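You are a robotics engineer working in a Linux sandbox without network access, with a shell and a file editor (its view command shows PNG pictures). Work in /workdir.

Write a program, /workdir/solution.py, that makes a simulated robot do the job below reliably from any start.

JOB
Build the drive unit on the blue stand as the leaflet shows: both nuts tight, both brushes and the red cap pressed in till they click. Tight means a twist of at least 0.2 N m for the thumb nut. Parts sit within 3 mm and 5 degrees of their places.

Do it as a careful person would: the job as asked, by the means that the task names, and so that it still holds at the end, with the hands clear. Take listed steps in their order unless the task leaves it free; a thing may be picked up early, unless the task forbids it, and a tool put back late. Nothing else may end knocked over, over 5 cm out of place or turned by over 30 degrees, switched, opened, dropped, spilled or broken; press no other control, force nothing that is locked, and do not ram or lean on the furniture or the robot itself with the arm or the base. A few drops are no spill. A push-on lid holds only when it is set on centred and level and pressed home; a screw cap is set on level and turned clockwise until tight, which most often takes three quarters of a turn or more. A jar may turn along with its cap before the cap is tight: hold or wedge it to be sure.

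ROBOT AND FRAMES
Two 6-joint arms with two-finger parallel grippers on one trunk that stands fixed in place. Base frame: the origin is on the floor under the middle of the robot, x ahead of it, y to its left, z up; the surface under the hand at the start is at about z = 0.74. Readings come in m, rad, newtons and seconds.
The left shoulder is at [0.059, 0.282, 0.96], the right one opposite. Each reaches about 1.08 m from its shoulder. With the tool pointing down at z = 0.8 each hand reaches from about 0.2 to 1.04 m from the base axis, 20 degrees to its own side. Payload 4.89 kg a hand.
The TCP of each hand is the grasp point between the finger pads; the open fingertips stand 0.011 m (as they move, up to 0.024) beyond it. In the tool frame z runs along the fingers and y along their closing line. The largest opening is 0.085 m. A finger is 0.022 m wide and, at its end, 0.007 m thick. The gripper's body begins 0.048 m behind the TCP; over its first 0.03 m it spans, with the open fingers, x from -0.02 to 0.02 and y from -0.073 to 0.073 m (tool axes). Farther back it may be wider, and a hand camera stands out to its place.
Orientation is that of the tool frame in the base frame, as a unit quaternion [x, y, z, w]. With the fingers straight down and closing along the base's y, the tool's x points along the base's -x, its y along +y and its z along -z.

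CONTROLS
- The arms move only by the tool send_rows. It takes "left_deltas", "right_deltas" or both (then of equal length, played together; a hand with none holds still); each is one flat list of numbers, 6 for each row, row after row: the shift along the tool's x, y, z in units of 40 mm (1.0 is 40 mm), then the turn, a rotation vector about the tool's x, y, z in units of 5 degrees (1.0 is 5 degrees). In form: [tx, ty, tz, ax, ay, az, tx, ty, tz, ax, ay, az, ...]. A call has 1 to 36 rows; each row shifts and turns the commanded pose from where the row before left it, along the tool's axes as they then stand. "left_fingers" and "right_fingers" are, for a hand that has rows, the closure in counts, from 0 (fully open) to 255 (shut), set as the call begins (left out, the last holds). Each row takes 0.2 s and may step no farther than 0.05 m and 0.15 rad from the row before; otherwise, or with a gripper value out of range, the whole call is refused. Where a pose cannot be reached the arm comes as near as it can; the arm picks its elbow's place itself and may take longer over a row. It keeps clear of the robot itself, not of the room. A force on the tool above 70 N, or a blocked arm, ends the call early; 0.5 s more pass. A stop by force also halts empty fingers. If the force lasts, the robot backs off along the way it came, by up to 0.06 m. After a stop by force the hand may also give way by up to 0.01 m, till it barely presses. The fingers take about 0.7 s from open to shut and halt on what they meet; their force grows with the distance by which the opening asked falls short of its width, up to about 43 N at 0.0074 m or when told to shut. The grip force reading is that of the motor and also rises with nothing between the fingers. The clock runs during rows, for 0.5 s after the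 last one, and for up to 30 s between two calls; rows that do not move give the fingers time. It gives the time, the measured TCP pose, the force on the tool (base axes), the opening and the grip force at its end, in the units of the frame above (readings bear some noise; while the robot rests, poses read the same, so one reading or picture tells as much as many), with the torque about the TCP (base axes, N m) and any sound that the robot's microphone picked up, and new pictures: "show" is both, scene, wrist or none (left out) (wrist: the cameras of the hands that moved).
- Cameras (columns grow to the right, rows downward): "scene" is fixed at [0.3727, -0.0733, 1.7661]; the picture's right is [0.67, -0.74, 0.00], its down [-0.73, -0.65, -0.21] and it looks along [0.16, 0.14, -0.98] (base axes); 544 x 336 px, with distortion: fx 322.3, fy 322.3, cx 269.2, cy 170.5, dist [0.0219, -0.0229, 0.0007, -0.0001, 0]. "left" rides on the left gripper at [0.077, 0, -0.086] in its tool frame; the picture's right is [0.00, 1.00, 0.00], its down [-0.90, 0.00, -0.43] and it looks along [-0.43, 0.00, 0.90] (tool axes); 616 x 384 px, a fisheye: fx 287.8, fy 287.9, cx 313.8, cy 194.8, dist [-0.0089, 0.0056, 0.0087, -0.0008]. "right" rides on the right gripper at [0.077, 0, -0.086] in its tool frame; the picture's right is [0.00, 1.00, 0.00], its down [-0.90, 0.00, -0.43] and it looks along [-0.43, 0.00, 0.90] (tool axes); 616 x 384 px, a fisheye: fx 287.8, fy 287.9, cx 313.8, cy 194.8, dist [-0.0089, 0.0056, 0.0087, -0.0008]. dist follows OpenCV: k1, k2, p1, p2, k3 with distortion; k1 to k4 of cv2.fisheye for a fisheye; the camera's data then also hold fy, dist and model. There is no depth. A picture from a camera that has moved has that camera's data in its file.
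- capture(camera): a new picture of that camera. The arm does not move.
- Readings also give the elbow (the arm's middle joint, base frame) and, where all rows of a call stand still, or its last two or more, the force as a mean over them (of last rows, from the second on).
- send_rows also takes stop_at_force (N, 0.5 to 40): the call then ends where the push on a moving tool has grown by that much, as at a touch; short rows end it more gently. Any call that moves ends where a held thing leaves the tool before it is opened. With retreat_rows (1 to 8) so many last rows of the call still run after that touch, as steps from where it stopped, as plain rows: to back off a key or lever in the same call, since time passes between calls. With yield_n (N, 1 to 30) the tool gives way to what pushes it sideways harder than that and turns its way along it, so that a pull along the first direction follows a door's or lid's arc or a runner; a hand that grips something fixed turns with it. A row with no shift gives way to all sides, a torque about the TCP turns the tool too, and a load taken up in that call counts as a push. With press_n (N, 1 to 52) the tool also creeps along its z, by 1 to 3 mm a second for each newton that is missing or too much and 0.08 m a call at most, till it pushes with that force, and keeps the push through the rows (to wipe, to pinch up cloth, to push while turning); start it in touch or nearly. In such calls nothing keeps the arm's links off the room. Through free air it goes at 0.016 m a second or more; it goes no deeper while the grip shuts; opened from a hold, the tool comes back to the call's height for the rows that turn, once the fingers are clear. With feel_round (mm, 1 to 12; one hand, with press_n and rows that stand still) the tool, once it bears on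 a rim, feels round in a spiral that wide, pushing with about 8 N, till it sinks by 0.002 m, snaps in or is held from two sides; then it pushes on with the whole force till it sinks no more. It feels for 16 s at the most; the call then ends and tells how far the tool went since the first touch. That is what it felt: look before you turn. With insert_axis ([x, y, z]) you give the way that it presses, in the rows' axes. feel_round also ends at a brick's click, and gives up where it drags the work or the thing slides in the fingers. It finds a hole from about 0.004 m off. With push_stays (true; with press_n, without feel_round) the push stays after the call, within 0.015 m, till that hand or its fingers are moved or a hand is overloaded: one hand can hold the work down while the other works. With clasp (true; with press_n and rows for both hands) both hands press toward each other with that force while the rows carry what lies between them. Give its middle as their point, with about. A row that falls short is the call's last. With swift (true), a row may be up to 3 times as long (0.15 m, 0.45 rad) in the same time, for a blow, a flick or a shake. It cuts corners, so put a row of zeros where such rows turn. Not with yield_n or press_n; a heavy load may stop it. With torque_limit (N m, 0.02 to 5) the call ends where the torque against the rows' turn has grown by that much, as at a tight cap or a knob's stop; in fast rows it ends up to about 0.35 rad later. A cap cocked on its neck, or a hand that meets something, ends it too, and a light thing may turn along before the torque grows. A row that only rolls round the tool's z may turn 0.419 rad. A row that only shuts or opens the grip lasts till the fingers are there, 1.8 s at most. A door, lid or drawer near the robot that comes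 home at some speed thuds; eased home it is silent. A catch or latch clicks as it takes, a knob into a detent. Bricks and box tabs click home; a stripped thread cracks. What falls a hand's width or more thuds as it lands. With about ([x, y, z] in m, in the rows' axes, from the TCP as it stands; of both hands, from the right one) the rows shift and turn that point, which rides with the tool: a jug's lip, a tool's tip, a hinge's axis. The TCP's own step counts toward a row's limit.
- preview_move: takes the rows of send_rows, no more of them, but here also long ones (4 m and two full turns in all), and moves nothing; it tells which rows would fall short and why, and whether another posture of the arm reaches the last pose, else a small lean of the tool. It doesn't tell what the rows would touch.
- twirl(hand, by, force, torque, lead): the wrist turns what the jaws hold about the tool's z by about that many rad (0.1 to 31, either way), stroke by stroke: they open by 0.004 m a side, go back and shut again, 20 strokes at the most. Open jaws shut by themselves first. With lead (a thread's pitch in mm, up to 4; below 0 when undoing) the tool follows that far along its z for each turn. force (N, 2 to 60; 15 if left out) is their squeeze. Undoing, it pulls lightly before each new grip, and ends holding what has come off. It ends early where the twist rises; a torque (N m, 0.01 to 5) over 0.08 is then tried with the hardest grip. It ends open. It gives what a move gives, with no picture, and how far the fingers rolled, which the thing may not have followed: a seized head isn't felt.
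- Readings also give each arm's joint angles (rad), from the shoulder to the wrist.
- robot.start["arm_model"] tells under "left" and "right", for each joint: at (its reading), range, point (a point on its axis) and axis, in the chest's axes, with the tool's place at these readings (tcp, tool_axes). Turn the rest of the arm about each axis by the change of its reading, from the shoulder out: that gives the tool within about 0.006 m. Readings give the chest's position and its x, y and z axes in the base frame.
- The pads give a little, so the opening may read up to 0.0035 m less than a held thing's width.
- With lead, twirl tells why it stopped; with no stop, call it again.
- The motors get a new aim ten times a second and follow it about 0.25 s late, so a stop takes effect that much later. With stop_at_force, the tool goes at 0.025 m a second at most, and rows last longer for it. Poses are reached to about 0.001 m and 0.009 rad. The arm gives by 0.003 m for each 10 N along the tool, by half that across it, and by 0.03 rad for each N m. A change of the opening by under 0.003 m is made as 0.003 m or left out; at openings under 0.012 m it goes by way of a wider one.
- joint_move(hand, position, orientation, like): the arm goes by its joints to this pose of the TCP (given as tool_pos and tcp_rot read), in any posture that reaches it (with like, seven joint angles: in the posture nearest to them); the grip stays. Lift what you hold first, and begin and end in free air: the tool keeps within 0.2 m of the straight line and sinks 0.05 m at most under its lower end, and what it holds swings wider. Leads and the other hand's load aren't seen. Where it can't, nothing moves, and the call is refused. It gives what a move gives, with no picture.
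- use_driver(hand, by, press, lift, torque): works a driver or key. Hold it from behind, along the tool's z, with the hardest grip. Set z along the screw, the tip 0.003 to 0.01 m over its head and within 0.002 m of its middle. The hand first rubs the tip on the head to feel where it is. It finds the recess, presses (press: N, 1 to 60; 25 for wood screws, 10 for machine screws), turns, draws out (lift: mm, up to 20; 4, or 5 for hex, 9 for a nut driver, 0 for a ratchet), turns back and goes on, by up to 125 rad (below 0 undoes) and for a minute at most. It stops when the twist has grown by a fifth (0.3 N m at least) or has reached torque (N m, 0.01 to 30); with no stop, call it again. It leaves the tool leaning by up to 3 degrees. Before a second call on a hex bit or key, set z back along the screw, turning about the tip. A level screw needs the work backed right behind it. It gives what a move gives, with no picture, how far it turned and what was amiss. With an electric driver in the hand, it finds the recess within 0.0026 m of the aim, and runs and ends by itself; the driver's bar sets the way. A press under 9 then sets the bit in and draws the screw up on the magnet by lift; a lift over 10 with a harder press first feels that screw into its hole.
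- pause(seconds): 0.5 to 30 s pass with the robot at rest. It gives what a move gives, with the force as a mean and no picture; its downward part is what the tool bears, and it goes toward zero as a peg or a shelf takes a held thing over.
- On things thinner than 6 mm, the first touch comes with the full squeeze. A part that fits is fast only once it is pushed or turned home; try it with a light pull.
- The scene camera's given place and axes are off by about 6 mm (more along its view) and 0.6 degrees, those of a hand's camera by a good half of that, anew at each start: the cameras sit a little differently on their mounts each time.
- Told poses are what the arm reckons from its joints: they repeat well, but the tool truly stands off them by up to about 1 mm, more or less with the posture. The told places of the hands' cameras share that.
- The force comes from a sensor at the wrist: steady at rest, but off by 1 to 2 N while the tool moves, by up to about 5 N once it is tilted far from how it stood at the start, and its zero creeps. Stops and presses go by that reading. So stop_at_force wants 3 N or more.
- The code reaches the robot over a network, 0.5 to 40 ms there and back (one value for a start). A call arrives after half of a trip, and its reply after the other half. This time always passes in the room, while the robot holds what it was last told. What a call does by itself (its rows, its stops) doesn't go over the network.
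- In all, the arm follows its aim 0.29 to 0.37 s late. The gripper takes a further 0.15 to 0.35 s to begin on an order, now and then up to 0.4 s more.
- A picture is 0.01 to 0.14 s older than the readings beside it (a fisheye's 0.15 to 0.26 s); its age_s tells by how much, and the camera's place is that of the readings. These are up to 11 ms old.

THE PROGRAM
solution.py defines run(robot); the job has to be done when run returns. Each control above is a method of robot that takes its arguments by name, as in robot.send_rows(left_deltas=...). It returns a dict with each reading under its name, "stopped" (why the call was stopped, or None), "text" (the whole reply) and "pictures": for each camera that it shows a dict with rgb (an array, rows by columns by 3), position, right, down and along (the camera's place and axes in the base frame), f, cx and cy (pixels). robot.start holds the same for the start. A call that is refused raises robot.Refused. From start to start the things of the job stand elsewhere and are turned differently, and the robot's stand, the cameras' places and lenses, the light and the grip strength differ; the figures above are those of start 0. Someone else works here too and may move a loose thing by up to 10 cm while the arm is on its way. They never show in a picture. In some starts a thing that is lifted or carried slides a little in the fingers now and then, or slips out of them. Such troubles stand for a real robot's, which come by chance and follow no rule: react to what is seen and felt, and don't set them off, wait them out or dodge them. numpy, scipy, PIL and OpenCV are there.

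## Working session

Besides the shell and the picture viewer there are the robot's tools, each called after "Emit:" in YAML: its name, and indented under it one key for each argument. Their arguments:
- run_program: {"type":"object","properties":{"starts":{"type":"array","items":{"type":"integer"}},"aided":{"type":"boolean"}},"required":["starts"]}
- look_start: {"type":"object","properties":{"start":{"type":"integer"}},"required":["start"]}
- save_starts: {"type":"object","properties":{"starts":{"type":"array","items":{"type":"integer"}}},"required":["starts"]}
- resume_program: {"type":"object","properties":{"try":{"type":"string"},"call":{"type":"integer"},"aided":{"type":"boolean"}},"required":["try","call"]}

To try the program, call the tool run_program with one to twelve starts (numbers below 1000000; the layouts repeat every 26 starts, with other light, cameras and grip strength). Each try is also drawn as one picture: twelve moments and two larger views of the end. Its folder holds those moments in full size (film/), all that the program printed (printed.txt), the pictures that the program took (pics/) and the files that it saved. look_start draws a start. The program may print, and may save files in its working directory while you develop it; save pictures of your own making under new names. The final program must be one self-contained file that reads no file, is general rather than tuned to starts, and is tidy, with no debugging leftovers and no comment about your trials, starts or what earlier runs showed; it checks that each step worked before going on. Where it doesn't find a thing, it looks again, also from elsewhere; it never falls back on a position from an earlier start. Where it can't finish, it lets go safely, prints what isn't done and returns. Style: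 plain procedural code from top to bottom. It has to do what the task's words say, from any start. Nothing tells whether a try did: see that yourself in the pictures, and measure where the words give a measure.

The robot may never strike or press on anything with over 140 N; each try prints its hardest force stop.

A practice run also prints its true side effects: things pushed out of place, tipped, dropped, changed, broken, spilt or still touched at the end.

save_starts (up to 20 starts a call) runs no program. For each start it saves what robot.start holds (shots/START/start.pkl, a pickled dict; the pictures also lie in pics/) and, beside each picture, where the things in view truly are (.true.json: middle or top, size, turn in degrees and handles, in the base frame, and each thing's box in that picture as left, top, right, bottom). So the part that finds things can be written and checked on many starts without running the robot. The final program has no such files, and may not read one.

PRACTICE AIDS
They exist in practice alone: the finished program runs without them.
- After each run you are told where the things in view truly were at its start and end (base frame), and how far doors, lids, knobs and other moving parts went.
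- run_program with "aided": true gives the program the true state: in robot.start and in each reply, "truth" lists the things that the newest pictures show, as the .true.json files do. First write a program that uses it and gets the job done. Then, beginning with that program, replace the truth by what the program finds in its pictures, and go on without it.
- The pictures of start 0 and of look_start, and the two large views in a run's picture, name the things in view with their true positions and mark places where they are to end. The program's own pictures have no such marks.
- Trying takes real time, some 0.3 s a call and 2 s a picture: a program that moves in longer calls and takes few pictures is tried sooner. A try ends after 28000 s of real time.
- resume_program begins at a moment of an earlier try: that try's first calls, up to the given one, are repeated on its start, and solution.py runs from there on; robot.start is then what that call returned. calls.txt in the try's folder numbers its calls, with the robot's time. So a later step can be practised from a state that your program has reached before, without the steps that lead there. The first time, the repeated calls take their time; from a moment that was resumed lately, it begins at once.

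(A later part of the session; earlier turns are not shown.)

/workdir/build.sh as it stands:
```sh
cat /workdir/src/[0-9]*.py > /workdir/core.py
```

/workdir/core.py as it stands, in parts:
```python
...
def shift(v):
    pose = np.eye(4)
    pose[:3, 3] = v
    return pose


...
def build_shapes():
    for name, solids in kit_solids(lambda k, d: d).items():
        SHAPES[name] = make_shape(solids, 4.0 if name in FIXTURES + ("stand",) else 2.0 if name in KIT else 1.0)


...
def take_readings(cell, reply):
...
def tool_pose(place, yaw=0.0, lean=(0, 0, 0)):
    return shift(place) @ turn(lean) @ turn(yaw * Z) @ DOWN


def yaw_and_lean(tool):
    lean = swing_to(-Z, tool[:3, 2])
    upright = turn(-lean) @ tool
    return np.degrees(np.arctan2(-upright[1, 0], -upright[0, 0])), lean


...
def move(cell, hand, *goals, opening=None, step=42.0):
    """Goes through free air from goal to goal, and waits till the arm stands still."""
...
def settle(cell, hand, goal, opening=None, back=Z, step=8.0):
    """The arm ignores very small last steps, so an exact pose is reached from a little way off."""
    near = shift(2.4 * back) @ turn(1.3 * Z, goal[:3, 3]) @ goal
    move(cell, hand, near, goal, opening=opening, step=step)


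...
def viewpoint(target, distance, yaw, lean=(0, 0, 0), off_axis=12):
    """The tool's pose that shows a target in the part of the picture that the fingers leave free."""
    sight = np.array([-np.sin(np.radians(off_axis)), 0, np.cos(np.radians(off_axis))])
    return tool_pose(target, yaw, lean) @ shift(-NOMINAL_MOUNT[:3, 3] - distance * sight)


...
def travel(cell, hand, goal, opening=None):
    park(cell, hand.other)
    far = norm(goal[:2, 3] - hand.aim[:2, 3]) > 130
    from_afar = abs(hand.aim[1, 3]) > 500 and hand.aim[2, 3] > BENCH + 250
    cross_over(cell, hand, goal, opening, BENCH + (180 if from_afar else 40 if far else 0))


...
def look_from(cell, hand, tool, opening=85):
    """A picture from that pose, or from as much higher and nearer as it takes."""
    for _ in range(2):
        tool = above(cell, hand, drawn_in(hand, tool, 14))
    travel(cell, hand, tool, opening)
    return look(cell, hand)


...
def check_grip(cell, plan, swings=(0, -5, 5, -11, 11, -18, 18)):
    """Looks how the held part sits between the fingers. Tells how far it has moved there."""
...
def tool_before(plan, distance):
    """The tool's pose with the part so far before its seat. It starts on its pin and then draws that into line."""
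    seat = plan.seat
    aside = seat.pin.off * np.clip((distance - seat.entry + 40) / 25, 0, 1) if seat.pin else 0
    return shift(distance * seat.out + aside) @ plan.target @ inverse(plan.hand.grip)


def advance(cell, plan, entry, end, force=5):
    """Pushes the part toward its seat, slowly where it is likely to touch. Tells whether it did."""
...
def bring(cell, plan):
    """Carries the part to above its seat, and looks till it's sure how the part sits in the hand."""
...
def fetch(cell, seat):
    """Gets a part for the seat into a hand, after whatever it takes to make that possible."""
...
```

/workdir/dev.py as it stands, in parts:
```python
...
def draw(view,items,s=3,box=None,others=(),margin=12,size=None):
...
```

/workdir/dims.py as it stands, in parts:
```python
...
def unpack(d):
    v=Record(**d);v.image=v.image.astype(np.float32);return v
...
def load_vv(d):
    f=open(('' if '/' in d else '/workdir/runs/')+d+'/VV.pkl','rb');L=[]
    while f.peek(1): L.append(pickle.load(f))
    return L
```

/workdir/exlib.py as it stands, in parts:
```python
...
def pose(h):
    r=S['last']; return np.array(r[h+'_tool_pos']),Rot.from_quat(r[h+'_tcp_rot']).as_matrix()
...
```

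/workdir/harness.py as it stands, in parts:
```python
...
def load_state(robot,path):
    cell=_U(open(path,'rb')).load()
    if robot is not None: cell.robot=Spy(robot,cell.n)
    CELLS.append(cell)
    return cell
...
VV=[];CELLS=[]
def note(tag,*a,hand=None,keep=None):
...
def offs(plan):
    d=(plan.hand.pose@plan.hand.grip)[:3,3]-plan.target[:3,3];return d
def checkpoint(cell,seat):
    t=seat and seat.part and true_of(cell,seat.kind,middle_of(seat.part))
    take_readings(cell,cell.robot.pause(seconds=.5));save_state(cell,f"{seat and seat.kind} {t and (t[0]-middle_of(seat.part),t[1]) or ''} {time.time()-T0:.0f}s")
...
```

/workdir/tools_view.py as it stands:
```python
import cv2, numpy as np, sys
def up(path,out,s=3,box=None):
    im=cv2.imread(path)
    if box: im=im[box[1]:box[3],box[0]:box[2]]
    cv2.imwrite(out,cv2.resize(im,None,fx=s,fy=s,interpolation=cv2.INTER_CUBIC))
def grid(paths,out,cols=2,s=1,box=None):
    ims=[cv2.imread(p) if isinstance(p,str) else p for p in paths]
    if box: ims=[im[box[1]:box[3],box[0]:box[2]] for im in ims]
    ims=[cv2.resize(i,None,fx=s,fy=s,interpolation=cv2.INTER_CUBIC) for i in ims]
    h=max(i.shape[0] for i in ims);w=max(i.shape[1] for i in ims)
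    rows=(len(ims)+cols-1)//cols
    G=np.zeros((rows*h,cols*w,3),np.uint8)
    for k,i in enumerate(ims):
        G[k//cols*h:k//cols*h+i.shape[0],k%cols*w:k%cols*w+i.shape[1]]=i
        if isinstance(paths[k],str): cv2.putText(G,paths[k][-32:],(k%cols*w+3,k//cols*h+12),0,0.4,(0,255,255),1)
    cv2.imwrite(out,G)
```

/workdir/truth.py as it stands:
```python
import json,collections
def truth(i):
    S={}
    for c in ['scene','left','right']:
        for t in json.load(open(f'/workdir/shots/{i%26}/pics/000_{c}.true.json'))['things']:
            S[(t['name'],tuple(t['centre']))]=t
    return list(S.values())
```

```bash
cd /workdir; cat src/80_pick.py src/85_fit.py src/90_run.py; cat harness.py body.py mk.sh vv.py
```

```text
# ---------------------------------------------------------------- picking up

def straight(start, goal, step):
    count = int(norm(goal[:3, 3] - start[:3, 3]) / step + norm(turn_of(inverse(start) @ goal)) / 4) + 1
    return [between(start, goal, share) for share in np.linspace(0, 1, count + 1)[1:]]


def feel_to(cell, hand, goal, step, force):
    """Goes straight to a goal unless it touches something on the way. Tells whether it did."""
    return send(cell, hand, straight(hand.aim, goal, step) + [goal], stop_at_force=force)


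def neighbours(cell, thing, distance=120):
    return [other for other in things_near(cell.things, middle_of(thing), distance)
            if other is not thing and other.state != "held" and other.kind != "board"]


def missing_parts(cell):
    missing = list(KIT)
    for thing in cell.things:
        if thing.kind in missing:
            missing.remove(thing.kind)
    return missing


def search_round(cell, kind, place):
    """Looks for a part round the place where it was last known to be."""
    middle = np.r_[place[:2], BENCH]
    hand = nearer_hand(cell, middle)
    views = [look_from(cell, hand, viewpoint(middle + (ahead, aside, 0), 270, 0, off_axis=0))
             for ahead, aside in ((-100, -70), (30, -70), (30, 70), (-100, 70))]
    low = np.maximum(0, (middle[:2] - 250 - cell.area.places[0, 0]) // CELL).astype(int)
    window = np.s_[low[0]:low[0] + 250, low[1]:low[1] + 250]
    places = cell.area.places[window]
    volume = colour_volume(views, places[0, 0], places[-1, -1] + CELL / 2)
    allowed = cell.area.allowed[window] & (norm(places - middle[:2]) < 150)
    found = [thing for thing in find_things(volume, views, [kind], cell.things, allowed, True) if thing.score > 0.58]
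    note("search", kind, [(middle_of(t).round(), round(t.score, 2), round(angle_between(t.pose[:3, 2], Z))) for t in found])
    cell.things += found


def look_closely(cell, plan):
    """Looks at the thing from above and from just before the grasp. Tells whether the plan still holds."""
    hand, thing = plan.hand, plan.thing
    known = [other for other in cell.things if other is not thing]
    over = viewpoint(middle_of(thing), 180, yaw_and_lean(plan.pick)[0])
    views = [look_from(cell, hand, over @ shift(70 * side * Y), plan.grip.width + GAP) for side in BOTH]
    seen = examine(thing.kind, [thing.pose], views, known)
    if seen.score < 0.8 and SHAPES[thing.kind].radius < 17:
        ways = [way for ways in resting_ways([0, 90, 180], step=30) for way in ways]
        seen = examine(thing.kind, [seen.pose] + [shift(middle_of(seen)) @ way @ shift(-SHAPES[thing.kind].middle) for way in ways],
                       views, known)
    if seen.score > 0.45 and near_alike(seen, thing):
        travel(cell, hand, plan.pick @ shift(-28 * Z))
        views.append(look(cell, hand))
        seen = examine(thing.kind, [seen.pose], views, known)
    last = likeness(thing.kind, seen.pose, views[-1:], neighbours(cell, thing))
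    note("closely", middle_of(seen) - middle_of(thing), seen.score, last, keep=(thing.kind, views[-1], seen.pose))
    if seen.score < 0.5 or last < 0.4:
        cell.things.remove(thing)
        search_round(cell, thing.kind, middle_of(thing))
        return False
    holds = near_alike(seen, thing) and len(views) > 2
    plan.pick = seen.pose @ inverse(thing.pose) @ plan.pick
    thing.pose, thing.score = seen.pose, seen.score
    return holds


def near_alike(seen, thing):
    """Turns what was seen to the most like of its equal poses, and tells whether it then agrees with the thing."""
    seen.pose = max(alike(seen.kind, seen.pose, True), key=lambda pose: np.sum(pose[:3, :3] * thing.pose[:3, :3]))
    if seen.kind not in FLANGED:
        seen.pose = frame(seen.pose[:3, 3], seen.pose[:3, 2], (seen if seen.kind == "fan" else thing).pose[:3, 1])
    return norm(middle_of(seen) - middle_of(thing)) < 2.5 and norm(turn_of(seen.pose @ inverse(thing.pose))) < 5


def centred(grip, pads):
    """A grip as it is once the pads have closed on the part and squared it."""
    axis = grip[:3, 2]
    return shift(-pads[1] * Y) @ turn(swing_to(axis, axis * (1, 0, 1)), pads) @ grip


def pick_up(cell, plan):
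    hand, thing, grip = plan.hand, plan.thing, plan.grip
    settle(cell, hand, plan.pick @ shift(-22 * Z), back=-plan.pick[:3, 2])
    if feel_to(cell, hand, plan.pick, 5, 6) and norm(hand.pose[:3, 3] - plan.pick[:3, 3]) > 2:
        raise Setback(f"the fingers met something on their way to the {thing.kind}")
    set_fingers(cell, hand, 0)
    note("grasp", hand=hand)
    if abs(hand.opening - grip.width) > 2.5:
        set_fingers(cell, hand, max(hand.opening, grip.width) + GAP)
        raise Setback(f"the fingers missed the {thing.kind}")
    miss = inverse(hand.pose) @ plan.pick
    hand.held, hand.grip, thing.state = thing, centred(miss @ grip.pose, apply(miss, grip.pads)), "held"
    move(cell, hand, drawn_in(hand, shift((130 if grip.droop else 25) * Z) @ hand.aim), step=10)
    if grip.droop:
        check_grip(cell, plan, np.sign(grip.pitch) * np.arange(0, 80, 5))


def check_grip(cell, plan, swings=(0, -5, 5, -11, 11, -18, 18)):
    """Looks how the held part sits between the fingers. Tells how far it has moved there."""
    hand, kind, pads = plan.hand, plan.thing.kind, plan.grip.pads
    view = look(cell, hand)
    starts = [turn(swing * Y, pads) for swing in swings] + [shift(way) for way in (3 * X, -3 * X, 4 * Z)]
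    starts += [turn((0, swing, spin), pads) for swing in (-2, 2) for spin in (-10, -5, 5, 10) if kind in FLANGED]
    poses = [fit(kind, view.tool @ start @ hand.grip, [view], neighbours_of_hand(cell, hand), (6, 4, 3, 2, 1.5),
                 (3, 0.4, 1, 0.7, 5, 3), view.tool[:3, :3]) for start in starts]
    scores = [likeness(kind, pose, [view]) - 0.02 * (number > 0) for number, pose in enumerate(poses)]
    plan.thing.pose = poses[np.argmax(scores)]
    grip = inverse(view.tool) @ plan.thing.pose
    note("inhand", apply(grip, SHAPES[kind].middle) - apply(hand.grip, SHAPES[kind].middle), turn_of(grip @ inverse(hand.grip)), np.argmax(scores), max(scores), keep=(kind, view, view.tool @ grip))
    moved = norm(apply(grip, SHAPES[kind].corners) - apply(hand.grip, SHAPES[kind].corners)).max()
    hand.grip = grip
    sight_pins(cell, view)
    return moved


def neighbours_of_hand(cell, hand):
    return [thing for thing in things_near(cell.things, hand.pose[:3, 3], 120) if thing.state == "fixed"]


def sight_pins(cell, view):
    """Notes how far the ends of the rods and of the shaft stand off their places, where a picture shows them."""
    for pin in cell.pins:
        others = [thing for thing in cell.things if thing.state != "loose" and thing.kind != pin.owner]
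        rim = apply(pin.pose, np.column_stack([circle(12, corners=8), np.zeros(8)])) + pin.off
        if (any(thing.kind == pin.owner and thing.state == "fixed" for thing in cell.things) and in_sight(view, rim, others).all()
                and angle_between(view.pose[:3, 3] - pin.pose[:3, 3], Z) < 50 and norm(view.pose[:3, 3] - pin.pose[:3, 3]) < 230):
            starts = [pin.off] + [0.7 * pin.play * heading(way) for way in range(0, 360, 60)]
            poses = [fit(pin.kind, shift(start) @ pin.pose, [view], others, (3, 2, 1.5), (1, 1, 0.01, 0.01, 0.01, 0.01)) for start in starts]
            scores = [edge_match(pin.kind, pose, [view], others) for pose in poses]
            off = poses[np.argmax(scores)][:3, 3] - pin.pose[:3, 3]
            note("pin", pin.kind, off[:2], max(scores), keep=(pin.kind, view, poses[np.argmax(scores)]))
            if max(scores) > 0.5 and norm(off) < pin.play + 1:
                pin.off = off


# ---------------------------------------------------------------- putting parts in place

def way_left(plan):
    return ((plan.hand.pose @ plan.hand.grip)[:3, 3] - plan.target[:3, 3]) @ plan.seat.out


def tool_before(plan, distance):
    """The tool's pose with the part so far before its seat. It starts on its pin and then draws that into line."""
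    seat = plan.seat
    aside = seat.pin.off * np.clip((distance - seat.entry + 40) / 25, 0, 1) if seat.pin else 0
    return shift(distance * seat.out + aside) @ plan.target @ inverse(plan.hand.grip)


def advance(cell, plan, entry, end, force=5):
    """Pushes the part toward its seat, slowly where it is likely to touch. Tells whether it did."""
    distances = [way_left(plan)]
    while distances[-1] > end:
        slow = entry - 4 < distances[-1] < entry + 6 or distances[-1] < end + 10
        distances.append(max(end, distances[-1] - (2 if slow else 5)))
    touched = send(cell, plan.hand, [tool_before(plan, distance) for distance in distances[1:] + [end]], stop_at_force=force)
    still_held(cell, plan)
    return touched


def still_held(cell, plan):
    if "left the tool" in (cell.reply["stopped"] or "") or plan.hand.opening < plan.grip.width - 4:
        raise Setback(f"the {plan.thing.kind} slipped out of the fingers")


def bring(cell, plan):
    """Carries the part to above its seat, and looks till it's sure how the part sits in the hand."""
    hand, seat = plan.hand, plan.seat
    for _ in range(4):
        if not plan_setting(cell, plan):
            break
        travel(cell, hand, above(cell, hand, tool_before(plan, seat.entry + (28 if seat.pin else 10))))
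        still_held(cell, plan)
        if check_grip(cell, plan) < 4 and plan_setting(cell, plan):
            return
    raise Setback(f"the {seat.kind} sits badly in the fingers")


def insert(cell, plan):
    hand, seat = plan.hand, plan.seat
    start = seat.entry + 3
    near = tool_before(plan, start + 6)
    if norm(turn_of(near @ inverse(hand.aim))) > 8 or norm(near[:3, 3] - hand.aim[:3, 3]) > 30:
        travel(cell, hand, above(cell, hand, near))
        if feel_to(cell, hand, near, 5, 4):
            raise Setback(f"the {seat.kind} met something on its way")
        check_grip(cell, plan)
    for attempt in range(4):
        settle(cell, hand, tool_before(plan, start), back=seat.out)
        note("before", offs(plan))
        touched = advance(cell, plan, start - 3, plan.drop or -5)
        note("advanced", offs(plan), hand=hand)
        if touched and way_left(plan) > plan.drop + 2.5 and attempt % 2:
            send(cell, hand, 3 * [hand.aim], press_n=8, feel_round=3, insert_axis=list(-seat.out @ hand.aim[:3, :3]))
            note("felt", offs(plan), hand=hand)
        if way_left(plan) <= plan.drop + 2.5:
            return
        if check_grip(cell, plan) > 6:
            break
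        start = way_left(plan) + 2.5
    raise Setback(f"the {seat.kind} would not go in")


def let_go(cell, plan, state):
    hand = plan.hand
    set_fingers(cell, hand, plan.grip.width + GAP)
    hand.held, plan.thing.pose, plan.thing.state = None, plan.target, state
    rise(cell, hand, 25)


def set_down(cell, plan):
    bring(cell, plan)
    travel(cell, plan.hand, tool_before(plan, 10))
    advance(cell, plan, 0, -3, 4)
    note("down", offs(plan), hand=plan.hand)
    let_go(cell, plan, "loose")


def is_seated(cell, hand, seat, pose):
    view = look(cell, hand)
    others = [thing for thing in cell.things if thing.state == "fixed" and thing.pose is not pose]
    seen = fit(seat.kind, pose, [view], others, slack=(0.4, 0.4, 4, 1, 1, 4))
    note("after", seen[:3, 3] - pose[:3, 3], edge_match(seat.kind, seen, [view], others), colour_match(seat.kind, seen, [view], others), keep=(seat.kind, view, seen))
    sight_pins(cell, view)
    return True


def fetch(cell, seat):
    """Gets a part for the seat into a hand, after whatever it takes to make that possible."""
    surveys = 0
    for _ in range(14):
        parts = [thing for thing in cell.things if thing.kind == seat.kind and thing.state == "loose"]
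        if parts:
            plan = next_move(cell, min(parts, key=lambda part: (len(lying_on(cell, part)), -part.score)), seat)
            note("PLAN", plan.thing.kind, plan.hand.name, plan.grip.pitch, plan.grip.width, np.array(plan.costs), plan.seat is seat)
            if look_closely(cell, plan):
                cell.plan = plan
                pick_up(cell, plan)
                if plan.seat is seat:
                    return plan
                set_down(cell, plan)
        elif not surveys:
            surveys += 1
            survey(cell, missing_parts(cell), True)
    raise Setback(f"no {seat.kind} could be taken up")


def fill(cell, seat):
    plan = fetch(cell, seat)
    bring(cell, plan)
    insert(cell, plan)
    let_go(cell, plan, "fixed")
    if is_seated(cell, plan.hand, seat, plan.target):
        seat.part = plan.thing


def recover(cell):
    """Gets both hands empty and clear again after a setback."""
    plan = cell.plan
    take_readings(cell, cell.robot.pause(seconds=1))
    if plan and plan.hand.held and abs(plan.hand.opening - plan.grip.width) < 4:
        back_out(cell, plan)
        for tilt in (90,) if plan.thing.kind in ("armature", "brush") else (0, 90):
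            plan.seat = bench_seat(cell, plan.thing, tilt)
            if plan.hand.held and plan_setting(cell, plan):
                set_down(cell, plan)
    elif plan and plan.hand.held:
        place = apply(plan.hand.pose @ plan.hand.grip, SHAPES[plan.thing.kind].middle)
        plan.hand.held = None
        cell.things.remove(plan.thing)
        rise(cell, plan.hand, 20)
        search_round(cell, plan.thing.kind, place)
    for hand in cell.hands:
        rise(cell, hand)


def back_out(cell, plan):
    hand, seat = plan.hand, plan.seat
    if norm(np.cross((hand.pose @ hand.grip)[:3, 3] - plan.target[:3, 3], seat.out)) < 8 and way_left(plan) < seat.entry + 5:
        move(cell, hand, shift((seat.entry + 5 - way_left(plan)) * seat.out) @ hand.aim, step=5)
    rise(cell, hand)


# ---------------------------------------------------------------- the job

def do_step(cell, step):
    while not all(seat.part for seat in step):
        seat = min((seat for seat in step if not seat.part), key=lambda seat: seat.tries // 2)
        seat.tries += 1
        if seat.tries > 6:
            raise Setback(f"the {seat.kind} could not be fitted")
        try:
            if cell.upset:
                recover(cell)
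            cell.upset = False
            fill(cell, seat)
            checkpoint(cell, seat)
        except Setback as setback:
            print("Trying again:", setback)
            cell.upset = True


# ---- dev harness (not part of the final program)
import pickle, json, os, time
np.set_printoptions(precision=2,suppress=True,linewidth=200)
NAME={'end shield':'shield','field stack':'field','motor armature':'armature','brush bracket':'bracket','ball bearing':'bearing','thick washer':'washer','shaft collar':'collar','cooling fan':'fan','belt pulley':'pulley','thumb nut':'nut','carbon brush':'brush'}
def kind_of(n): return NAME.get(n,'cap' if 'cap' in n else 'brush' if 'brush' in n else n)
def pack(v):
    d=dict(v.__dict__);d['image']=np.clip(d['image']+.5,0,255).astype(np.uint8);d['colours']=None;return d
class Spy:
    def __init__(s,robot,n=0): s.r=robot;s.start=robot.start;s.Refused=robot.Refused;s.n=n;s.truth=robot.start.get('truth')
    def __getattr__(s,name):
        def f(**k):
            s.n+=1;r=getattr(s.r,name)(**k)
            if r.get('truth'): s.truth=r['truth']
            return r
        return f
class _P(pickle.Pickler):
    def persistent_id(s,o): return 'R' if o is Record else None
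class _U(pickle.Unpickler):
    def persistent_load(s,i): return Record
def save_state(cell,tag):
    r=cell.robot;cell.robot=None;cell.n=r.n
    with open(f'state_{r.n}.pkl','wb') as f: _P(f).dump(cell)
    cell.robot=r;print(f'== state {r.n}: {tag}',flush=True)
def load_state(robot,path):
    cell=_U(open(path,'rb')).load()
    if robot is not None: cell.robot=Spy(robot,cell.n)
    CELLS.append(cell)
    return cell
def true_of(cell,kind,near):
    T=[t for t in cell.robot.truth or [] if kind_of(t['name'])==kind]
    if not T: return None
    t=min(T,key=lambda t:norm(np.array(t['centre'])*1000-near));return np.array(t['centre'])*1000,t['tilt'],t['yaw']
def show(cell):
    print('; '.join(f"{t.kind} {middle_of(t).round().astype(int)} t{angle_between(t.pose[:3,2],Z):.0f} s{getattr(t,'score',1):.2f}" for t in cell.things))
VV=[];CELLS=[]
def note(tag,*a,hand=None,keep=None):
    s=' '.join(f'{x:.2f}' if isinstance(x,float) else str(x) for x in a)
    if hand is not None:
        r=CELLS[-1].reply;snd=[l[:150] for l in r['text'].split('\n') if not l.startswith(('left_','right_','chest','clock')) and 'joints allow' not in l]
        snd=[l[:18]+' FORCE' if 'as much as was asked' in l and 'force' in l else l for l in snd]
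        s+=f" F{hand.force.round(1)} Tz{hand.torque[2]:.2f} o{hand.opening:.1f} {snd or ''}"
    if keep:
        s+=f' #{len(VV)}';VV.append(0)
        with open('VV.pkl','ab') as f: pickle.dump((keep[0],tag,pack(keep[1]),keep[2]),f)
    print('  ',tag,s,flush=True)
def offs(plan):
    d=(plan.hand.pose@plan.hand.grip)[:3,3]-plan.target[:3,3];return d
def checkpoint(cell,seat):
    t=seat and seat.part and true_of(cell,seat.kind,middle_of(seat.part))
    take_readings(cell,cell.robot.pause(seconds=.5));save_state(cell,f"{seat and seat.kind} {t and (t[0]-middle_of(seat.part),t[1]) or ''} {time.time()-T0:.0f}s")
T0=time.time()
def run(robot):
    build_shapes();cell=load_state(robot,'/workdir/runs/016_start20/state_195.pkl');cell.plan=None;cell.upset=False
    cell.steps=leaflet_steps(cell)
    for step in cell.steps:
        for seat in step:
            for t in cell.things:
                if t.state=='fixed' and t.kind==seat.kind and norm(t.pose[:3,3]-seat.poses[0][:3,3])<3: seat.part=t;t.pose=seat.poses[0]
    for step in cell.steps[:6]: do_step(cell,step)
cd /workdir; sh build.sh; cat core.py harness.py ${1:-body.py} > solution.py; python3 -m py_compile solution.py
from dims import *
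import sys
build_shapes();VV=load_vv(sys.argv[1]);sel=sys.argv[2:]
ims=[]
for n,(k,tag,v,p) in enumerate(VV):
    if sel and not any(s in (k,tag,str(n),k+':'+tag) for s in sel): continue
    im=draw(unpack(v),[(k,p)],size=400,margin=22);cv2.putText(im,f'{n} {k} {tag}',(3,14),0,.5,(0,255,255),1);ims.append(im)
grid(ims,'view/a.png',cols=min(4,len(ims)) if len(ims)!=6 else 3)
```

```bash
cd /workdir; cat dims.py dev.py; ls runs/017_start20 runs/017_start20/film; tail -30 runs/017_start20/printed.txt; ls view
```

```text
from dev import *
import json
PAR=json.load(open('/workdir/par.json')) if os.path.exists('/workdir/par.json') else {}
def solids(kind,P):
    return kit_solids(lambda k,d:P.get(k,d))[kind]
DEF={}
kit_solids(lambda k,d:DEF.setdefault(k,d))
def shape_jac(kind,keys):
    sp=4.0 if kind=='stand' else 2.0
    b=SHAPES[kind]=make_shape(solids(kind,PAR),sp)
    feat=lambda s:np.c_[s.points,6*s.faces[0],6*s.faces[1]]
    D=[]
    for k in keys:
        s=make_shape(solids(kind,{**PAR,k:PAR.get(k,DEF[k])+0.05}),sp)
        _,j=cKDTree(feat(s)).query(feat(b));d=s.points[j]-b.points
        d-=b.tangents*np.sum(d*b.tangents,1,keepdims=True);d[norm(d)>0.11]=0;D.append(d/0.05)
    return b,np.array(D)
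def save(): json.dump({k:round(float(v),2) for k,v in PAR.items()},open('/workdir/par.json','w'))
def all_shapes():
    for k in kit_solids(lambda k,d:d): SHAPES[k]=make_shape(solids(k,PAR),4.0 if k in FIXTURES+('stand',) else 2.0)
np.set_printoptions(precision=2,suppress=True,linewidth=200)
def unpack(d):
    v=Record(**d);v.image=v.image.astype(np.float32);return v
def close_sets():
    I=[]
    for i in (7,15,20,2):
        for t,V,TT in pickle.load(open(f'/workdir/runs/010_start{i}/D.pkl','rb'))['parts']:
            I.append((i,NAME.get(t['name'],t['name']),t,V))
    return I
def truth_poses(kind,t):
    c=np.array(t['centre'])*1000;m=SHAPES[kind].middle
    if t['tilt']<3: return [shift(c)@turn(t['yaw']*Z)@shift(-m)]
    if t['tilt']>170: return [shift(c)@turn(180*X)@shift(-m)]
    if kind=='armature': return [shift(c)@turn((t['yaw']+a)*Z)@turn(t['tilt']*X)@shift(-m) for a in range(0,360,3)]
    return [shift(c)@turn(t['tilt']*heading(a))@turn(t['yaw']*Z)@shift(-m) for a in range(0,360,15)]
def fit_dims(kind,keys,I,rounds=5):
    "I: list of [pose,views,slack]"
    for it in range(rounds):
        sh,D=shape_jac(kind,keys);n=len(keys);H=np.eye(n)*3;g=np.zeros(n);reach=(4,3,2.5,2,2,2,2,2)[it]
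        for ins in I:
            s,W,slack=ins;s=ins[0]=fit(kind,s,W,slack=slack,reaches=(reach,));A=[];M=[];C=[]
            for view in W:
                ch=visible_edges(sh,s,view,most=600)
                if not len(ch): continue
                rows,mi,cl=edge_equations(sh,s,view,ch,reach,apply(s,sh.middle))
                A.append(np.c_[np.einsum('kij,ij->ik',D[:,ch]@s[:3,:3].T,rows[:,:3]),rows]);M.append(mi);C.append(cl/(1+(mi/(0.6*reach))**2)**2)
            A,M,C=map(np.concatenate,(A,M,C));N=(A.T*C)@A;r=(A.T*C)@M
            K=N[:n,n:]@np.linalg.inv(N[n:,n:]+np.diag(4/np.square(slack)));H+=N[:n,:n]-K@N[n:,:n];g+=r[:n]-K@r[n:]
        d=np.linalg.solve(H,g)
        for k,x in zip(keys,d): PAR[k]=PAR.get(k,DEF[k])+1.3*x
    print(kind,{k:round(float(PAR[k]),1) for k in keys},[round(edge_match(kind,s,W),2) for s,W,_ in I])
def instances(kind):
    I=[]
    for i,k,t,V in close_sets():
        if k!=kind: continue
        W=[unpack(v) for v in V];p=max(truth_poses(k,t),key=lambda p:edge_match(k,p,W[:2]))
        slack=FREE
        if t['tilt']<3 and abs(t['foot_top_z'][0]-0.74)<0.001: p[2,3]=740;slack=FLAT
        I.append([fit(k,p,W,slack=slack),W,slack])
    return I
def survey(i):
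    M,T,D=pickle.load(open('/workdir/cache.pkl','rb'))[i];V=raw_views(i,M)[:24]
    for v,d in zip(V,D): v.pose=shift(d)@v.pose
    return V,T
exec(open('/workdir/harness.py').read())
def offline_survey(d):
    cell=load_state(None,sorted(glob.glob(d+'/state_*.pkl'),key=lambda s:int(s.split('_')[-1][:-4]))[0]);V=[unpack(v) for v in pickle.load(open(d+'/V.pkl','rb'))]
    cell.things=[cell.stand];core.survey_views=lambda c:V;keep={};nc=core.note_clutter;core.LOG.clear()
    def spy(cell,volume,*a): keep['v']=volume;nc(cell,volume,*a)
    core.note_clutter=spy;core.survey(cell,['board','board','post','cradle']+KIT);core.note_clutter=nc
    return cell,V,keep['v']
def map_image(cell,vol):
    im=np.einsum('kij,kc->ijc',vol.cells[:9,0]/255,COL)*(0.45+0.55*cell.area.allowed[...,None])
    im=cv2.resize(im.astype(np.uint8),None,fx=2,fy=2)
    for p in cell.clutter:
        q=(p[:2]-vol.places[0,0]).astype(int)
        if 0<=q[0]<im.shape[0] and 0<=q[1]<im.shape[1]: im[q[0],q[1]]=(255,255,0)
    for t in cell.things:
        q=(middle_of(t)[:2]-vol.places[0,0]).astype(int);cv2.circle(im,(int(q[1]),int(q[0])),4,(255,0,255),-1)
    return im[::-1,::-1]
def load_vv(d):
    f=open(('' if '/' in d else '/workdir/runs/')+d+'/VV.pkl','rb');L=[]
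    while f.peek(1): L.append(pickle.load(f))
    return L
import os; os.environ['OPENBLAS_NUM_THREADS']='1'; os.system('sh /workdir/build.sh')
from core import *
import core, cam, pickle, time, glob
from truth import truth
from tools_view import grid
NAME={'end shield':'shield','field stack':'field','motor armature':'armature','brush bracket':'bracket','ball bearing':'bearing','thick washer':'washer','shaft collar':'collar','cooling fan':'fan','belt pulley':'pulley','thumb nut':'nut','carbon brush':'brush'}
def raw_views(i,mounts=None):
    "survey+calibration views; tcp reconstructed from told camera pose"
    V=[]
    for p in cam.dataset(i):
        R=cam.Rc(p)@NOMINAL_MOUNT[:3,:3].T
        v=make_view(p,Record(name=p['hand'],pose=shift(p['position']*1000-R@NOMINAL_MOUNT[:3,3]),opening=85,tint=None,mount=mounts[p['hand']] if mounts else NOMINAL_MOUNT));v.file=p['file'];V.append(v)
    for W in (V[24:31],V[31:]):
        t=bench_tint(W)
        for v in V:
            if v.hand==W[0].hand: v.tint=t
    return V
def draw(view,items,s=3,box=None,others=(),margin=12,size=None):
    "items: (kind,pose); returns BGR crop with edge dots"
    P=[]
    for kind,pose in items:
        sh=SHAPES[kind];ch=visible_edges(sh,pose,view,others,most=500);P.append(project(view,apply(pose,sh.points[ch])))
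    if box is None:
        A=np.vstack([project(view,apply(p,SHAPES[k].corners)) for k,p in items]);c=(A.min(0)+A.max(0))/2;r=(A.max(0)-A.min(0)).max()/2+margin
        box=[int(x) for x in (*(c-r),*(c+r))]
    if size: s=size/max(box[2]-box[0],box[3]-box[1])
    M=np.array([[s,0,-s*box[0]],[0,s,-s*box[1]]],float)
    im=cv2.warpAffine(view.image,M,(int(s*(box[2]-box[0])),int(s*(box[3]-box[1]))),flags=cv2.INTER_CUBIC)
    im=np.clip(im,0,255).astype(np.uint8)[:,:,::-1].copy()
    for k,p in enumerate(P):
        for q in p: cv2.circle(im,(int(round((q[0]-box[0])*s)),int(round((q[1]-box[1])*s))),1 if s>2 else 0,[(255,0,255),(0,0,255),(255,255,0),(0,255,0)][k%4],-1)
    return im
def rough_stand(V):
    B=[]
    for v in V[:24]:
        im=v.image[:240];r,c=np.nonzero((im[...,2]>1.45*im[...,0]+10)&(im[...,2]>1.15*im[...,1]))
        if len(r):
            d=sight_lines(v,np.c_[c,r]);o=v.pose[:3,3];P=o+d*((755-o[2])/d[:,2:]);B.append(P[(P[:,0]<800)&(P[:,0]>450)&(abs(P[:,1]-30)<250)&(norm(P[:,:2]-o[:2])<170)])
    return np.median(np.concatenate(B),0)

COL=np.array([(255,0,255),(0,200,0),(40,80,130),(255,0,0),(0,230,230),(0,130,255),(0,0,255),(0,0,0),(255,255,255)],float)
def classes(v): return (np.einsum('kij,kc->ijc',colour_layers(v)/255,COL)*(0.4+0.6*v.free[...,None])).astype(np.uint8)
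runs/017_start20:
VV.pkl
calls.txt
film
film.png
pics
printed.txt
solution.py
state_217.pkl
state_235.pkl
state_254.pkl
state_272.pkl
state_291.pkl
state_309.pkl

runs/017_start20/film:
00_338s.png
01_356s.png
02_377s.png
03_403s.png
04_425s.png
05_448s.png
06_476s.png
07_501s.png
08_528s.png
09_556s.png
10_586s.png
11_598s.png
   before [-0.66  0.88 66.31]
   advanced [-0.26  0.48  4.81] F[ 0.4 -0.8  0.7] Tz-0.01 o29.5 
   after [0.08 0.38 0.42] 0.80 -0.03 #25
   pin rod's end [-0.94  1.55] 0.72 #26
   pin shaft's end [-1.76  0.54] 0.67 #27
== state 272: bearing (array([-0.38, -0.18,  0.5 ]), 0) 323s
   PLAN washer left 0 18 [1.   0.5  0.72] True
   closely [-0.12  0.67 -0.  ] 0.87 0.74 #28
   grasp  F[-0.4 -0.3  0.2] Tz0.01 o18.0 
   inhand [-0.02  0.18  0.02] [0.   0.27 0.01] 0 0.74 #29
   pin rod's end [-0.59  0.84] 0.62 #30
   pin rod's end [ 0.19 -0.54] 0.82 #31
   pin shaft's end [-3.22  0.76] 0.63 #32
   before [-0.59  1.24 22.38]
   advanced [-0.29  0.74  2.88] F[ 0.  -0.2  0.3] Tz0.02 o18.0 
   after [0.03 0.15 1.32] 0.38 0.15 #33
   pin rod's end [-0.54  0.78] 0.67 #34
   pin rod's end [ 0.58 -0.21] 0.66 #35
   pin shaft's end [-3.48  0.69] 0.61 #36
== state 291: washer (array([-0.38,  0.74,  0.8 ]), 0) 373s
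   PLAN washer left 0 18 [1.   0.5  0.72] True
   closely [-0.14  0.24  0.  ] 0.86 0.74 #37
   grasp  F[ 0.2 -0.1 -0.1] Tz0.00 o18.0 
   inhand [-0.23  0.18  0.01] [ 0.01  0.53 -0.02] 0 0.55 #38
   pin rod's end [-0.43  0.2 ] 0.64 #39
   before [-0.33 -0.39 22.19]
   advanced [-0.23 -0.19  3.89] F[-0.3 -0.2  0.4] Tz0.00 o18.0 
   after [ 0.01 -0.08  0.15] 0.45 0.12 #40
   pin rod's end [-0.59  0.15] 0.63 #41
== state 309: washer (array([-0.38, -0.11,  0.8 ]), 0) 420s
a.png
b.png
c.png
d.png
e.png
l0.png
l1.png
l2.png
l3.png
l4.png
l5.png
l6.png
l7.png
l8.png
```

```bash
cd /workdir; python3 vv.py 017_start20 4 7 11 27 32 36 39 40
```

```text
(no output)
```

View /workdir/view/a.png

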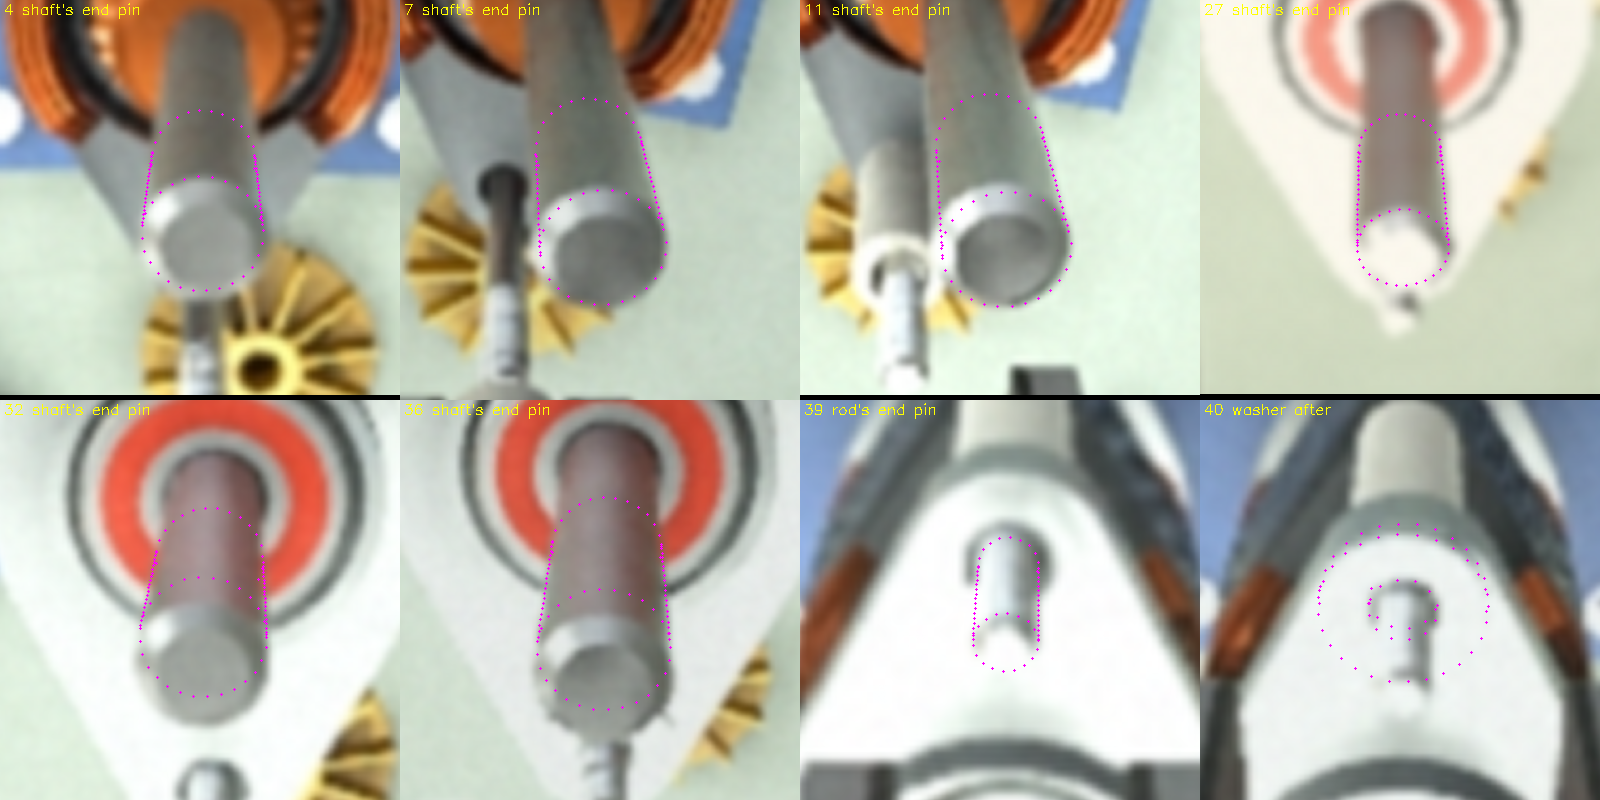

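```bash
cd /workdir
cat > body.py <<'E'
def txt(r): return [l[:260] for l in r['text'].split('\n') if not l.startswith(('left_','right_','chest')) and 'joints allow' not in l]
def run(robot):
    build_shapes();cell=load_state(robot,'/workdir/runs/017_start20/state_309.pkl')
    hand=cell.hands[0];top=cell.stand.pose[:3,3]+170*Z
    for yaw,lean in ((0,(0,-25,0)),(90,(25,0,0)),(-90,(-25,0,0)),(-90,(-50,0,0))):
        v=look_from(cell,hand,viewpoint(top,190,yaw,lean));note('side',yaw,lean,keep=('bracket',v,cell.steps[4][0].poses[0]))
    move(cell,hand,shift(100*Z)@hand.aim)
    travel(cell,hand,tool_pose((550,250,1000)))
    for by in (1.0,2.0,3.0,5.0):
        r=cell.robot.twirl(hand='left',by=by,lead=1);take_readings(cell,r);print(by,yaw_and_lean(hand.pose),hand.pose[:3,3],hand.opening,txt(r));hand.aim=hand.pose
        move(cell,hand,tool_pose((550,250,1000)))
    seat=cell.steps[6][0]
    plan=fetch(cell,seat);bring(cell,plan);hand=plan.hand
    checkpoint(cell,None)
    settle(cell,hand,tool_before(plan,seat.entry+4));note('before',offs(plan))
    advance(cell,plan,seat.entry,-5,4);note('adv',offs(plan),hand=hand)
    check_grip(cell,plan)
    print(yaw_and_lean(hand.pose))
E
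sh mk.sh
```

```text
(no output)
```

Emit:
resume_program:
  try: "017_start20"
  call: 309
  aided: true

```text
start 20: the program ran to its end; ended at 664 s after 36 calls; force stops 0; side effects: mb nut0 is still touched; picture: runs/018_start20/film.png
truly, at the start (base frame, m): end shield middle [0.653, 0.159, 0.803], turned -3.0 degrees; field stack middle [0.719, 0.3, 0.763], turned -50.0 degrees; motor armature middle [0.703, -0.194, 0.76], turned 84.0 degrees; brush bracket middle [0.743, -0.087, 0.757], turned 173.0 degrees; ball bearing middle [0.587, -0.136, 0.759], turned -98.0 degrees; short sleeve middle [0.535, -0.07, 0.753], turned -72.0 degrees; long sleeve middle [0.547, 0.338, 0.757], turned 141.0 degrees; thick washer middle [0.507, 0.281, 0.758], turned -90.0 degrees; ball bearing middle [0.579, -0.19, 0.759], turned -98.0 degrees; short sleeve middle [0.456, 0.081, 0.753], turned 70.0 degrees; long sleeve middle [0.637, 0.247, 0.757], turned 122.0 degrees; thick washer middle [0.507, 0.227, 0.758], turned -90.0 degrees; shaft collar middle [0.406, 0.123, 0.747], turned 47.0 degrees; cooling fan middle [0.716, 0.015, 0.746], turned 131.0 degrees; belt pulley middle [0.421, -0.084, 0.749], turned -159.0 degrees; thumb nut middle [0.42, 0.263, 0.747], turned 86.0 degrees
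truly, at the end (base frame, m): end shield middle [0.615, 0.0, 0.843], turned -89.0 degrees; field stack middle [0.615, -0.001, 0.83], turned -89.0 degrees; motor armature middle [0.615, 0.0, 0.848], turned 101.0 degrees; brush bracket middle [0.615, 0.0, 0.878], turned 90.0 degrees; ball bearing middle [0.615, 0.0, 0.892], turned -100.0 degrees; short sleeve middle [0.576, 0.0, 0.801], turned -124.0 degrees; long sleeve middle [0.654, 0.0, 0.862], turned 152.0 degrees; thick washer middle [0.576, 0.0, 0.889], turned -89.0 degrees; ball bearing middle [0.579, -0.189, 0.759], turned -93.0 degrees; short sleeve middle [0.655, 0.001, 0.801], turned 14.0 degrees; long sleeve middle [0.576, 0.0, 0.862], turned 123.0 degrees; thick washer middle [0.654, 0.0, 0.889], turned -90.0 degrees; shaft collar middle [0.406, 0.123, 0.747], turned 47.0 degrees; cooling fan middle [0.716, 0.015, 0.746], turned 131.0 degrees; belt pulley middle [0.421, -0.084, 0.749], turned -159.0 degrees; thumb nut middle [0.651, 0.0, 0.914], turned 86.0 degrees
   side 0 (0, -25, 0) #0
   side 90 (25, 0, 0) #1
   side -90 (-25, 0, 0) #2
   side -90 (-50, 0, 0) #3
1.0 (np.float64(0.3437736457600318), array([-0.11,  0.11,  0.  ])) [548.69 249.5  999.5 ] 0.0 ['clock: 627.5', 'fingers rolled: 0.0', 'strokes: 0', 'stopped: the jaws are shut, and hold nothing']
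2.0 (np.float64(-0.11459152082900119), array([-0.11,  0.11,  0.  ])) [549.89 250.   999.4 ] 0.0 ['clock: 630.9', 'fingers rolled: 0.0', 'strokes: 0', 'stopped: the jaws are shut, and hold nothing']
3.0 (np.float64(-0.11459152082900119), array([-0.11,  0.11,  0.  ])) [ 549.79  250.   1000.4 ] 0.0 ['clock: 634.2', 'fingers rolled: 0.0', 'strokes: 0', 'stopped: the jaws are shut, and hold nothing']
5.0 (np.float64(0.45836379150820084), array([ 0.34, -0.11,  0.  ])) [ 549.79  249.9  1000.5 ] 0.0 ['clock: 637.6', 'fingers rolled: 0.0', 'strokes: 0', 'stopped: the jaws are shut, and hold nothing']
   PLAN nut left 0 25 [1. 0. 0.] True
   closely [-0.53  0.42  0.  ] 0.89 0.78 #4
   grasp  F[-0.3 -0.3  0.5] Tz0.02 o24.7 
   inhand [-2.87  0.11  3.5 ] [ 0.02 -2.71  0.06] 9 0.61 #5
   pin rod's end [-0.7  0.6] 0.78 #6
   pin rod's end [ 0.48 -0.44] 0.73 #7
   pin shaft's end [-3.17  0.45] 0.58 #8
   inhand [ 0.03  0.09 -0.21] [ 0.01 -0.89  0.07] 0 0.59 #9
   pin rod's end [-0.17 -0.31] 0.82 #10
   pin shaft's end [-2.79  0.64] 0.61 #11
== state 342: None  353s
   before [-0.84 -0.09 20.28]
   adv [-1.04  0.11 13.48] F[-0.3 -0.1  1.3] Tz0.02 o24.7 ['stopped in row 5 ( FORCE']
   inhand [ 0.09  0.04 -0.11] [-0.01  0.25  0.04] 0 0.64 #12
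   pin rod's end [-0.16  0.11] 0.84 #13
   pin shaft's end [-3.24  0.66] 0.58 #14
(np.float64(-0.3441177614557638), array([-0.22,  4.01,  0.  ]))
```

```bash
cd /workdir; cat > t14.py <<'E'
from dims import *
build_shapes();VV=load_vv('018_start20')
cell=load_state(None,'/workdir/runs/018_start20/state_342.pkl')
ims=[]
for k,tag,v,p in VV[:4]:
    ims.append(draw(unpack(v),[(k,p)]+[(q.kind,q.pose) for q in cell.pins],size=520,margin=12))
for k,tag,v,p in (VV[5],VV[12]):
    ims.append(draw(unpack(v),[(k,p)],size=520,margin=32))
grid(ims,'view/a.png',cols=3)
E
python3 t14.py
```

```text
(no output)
```

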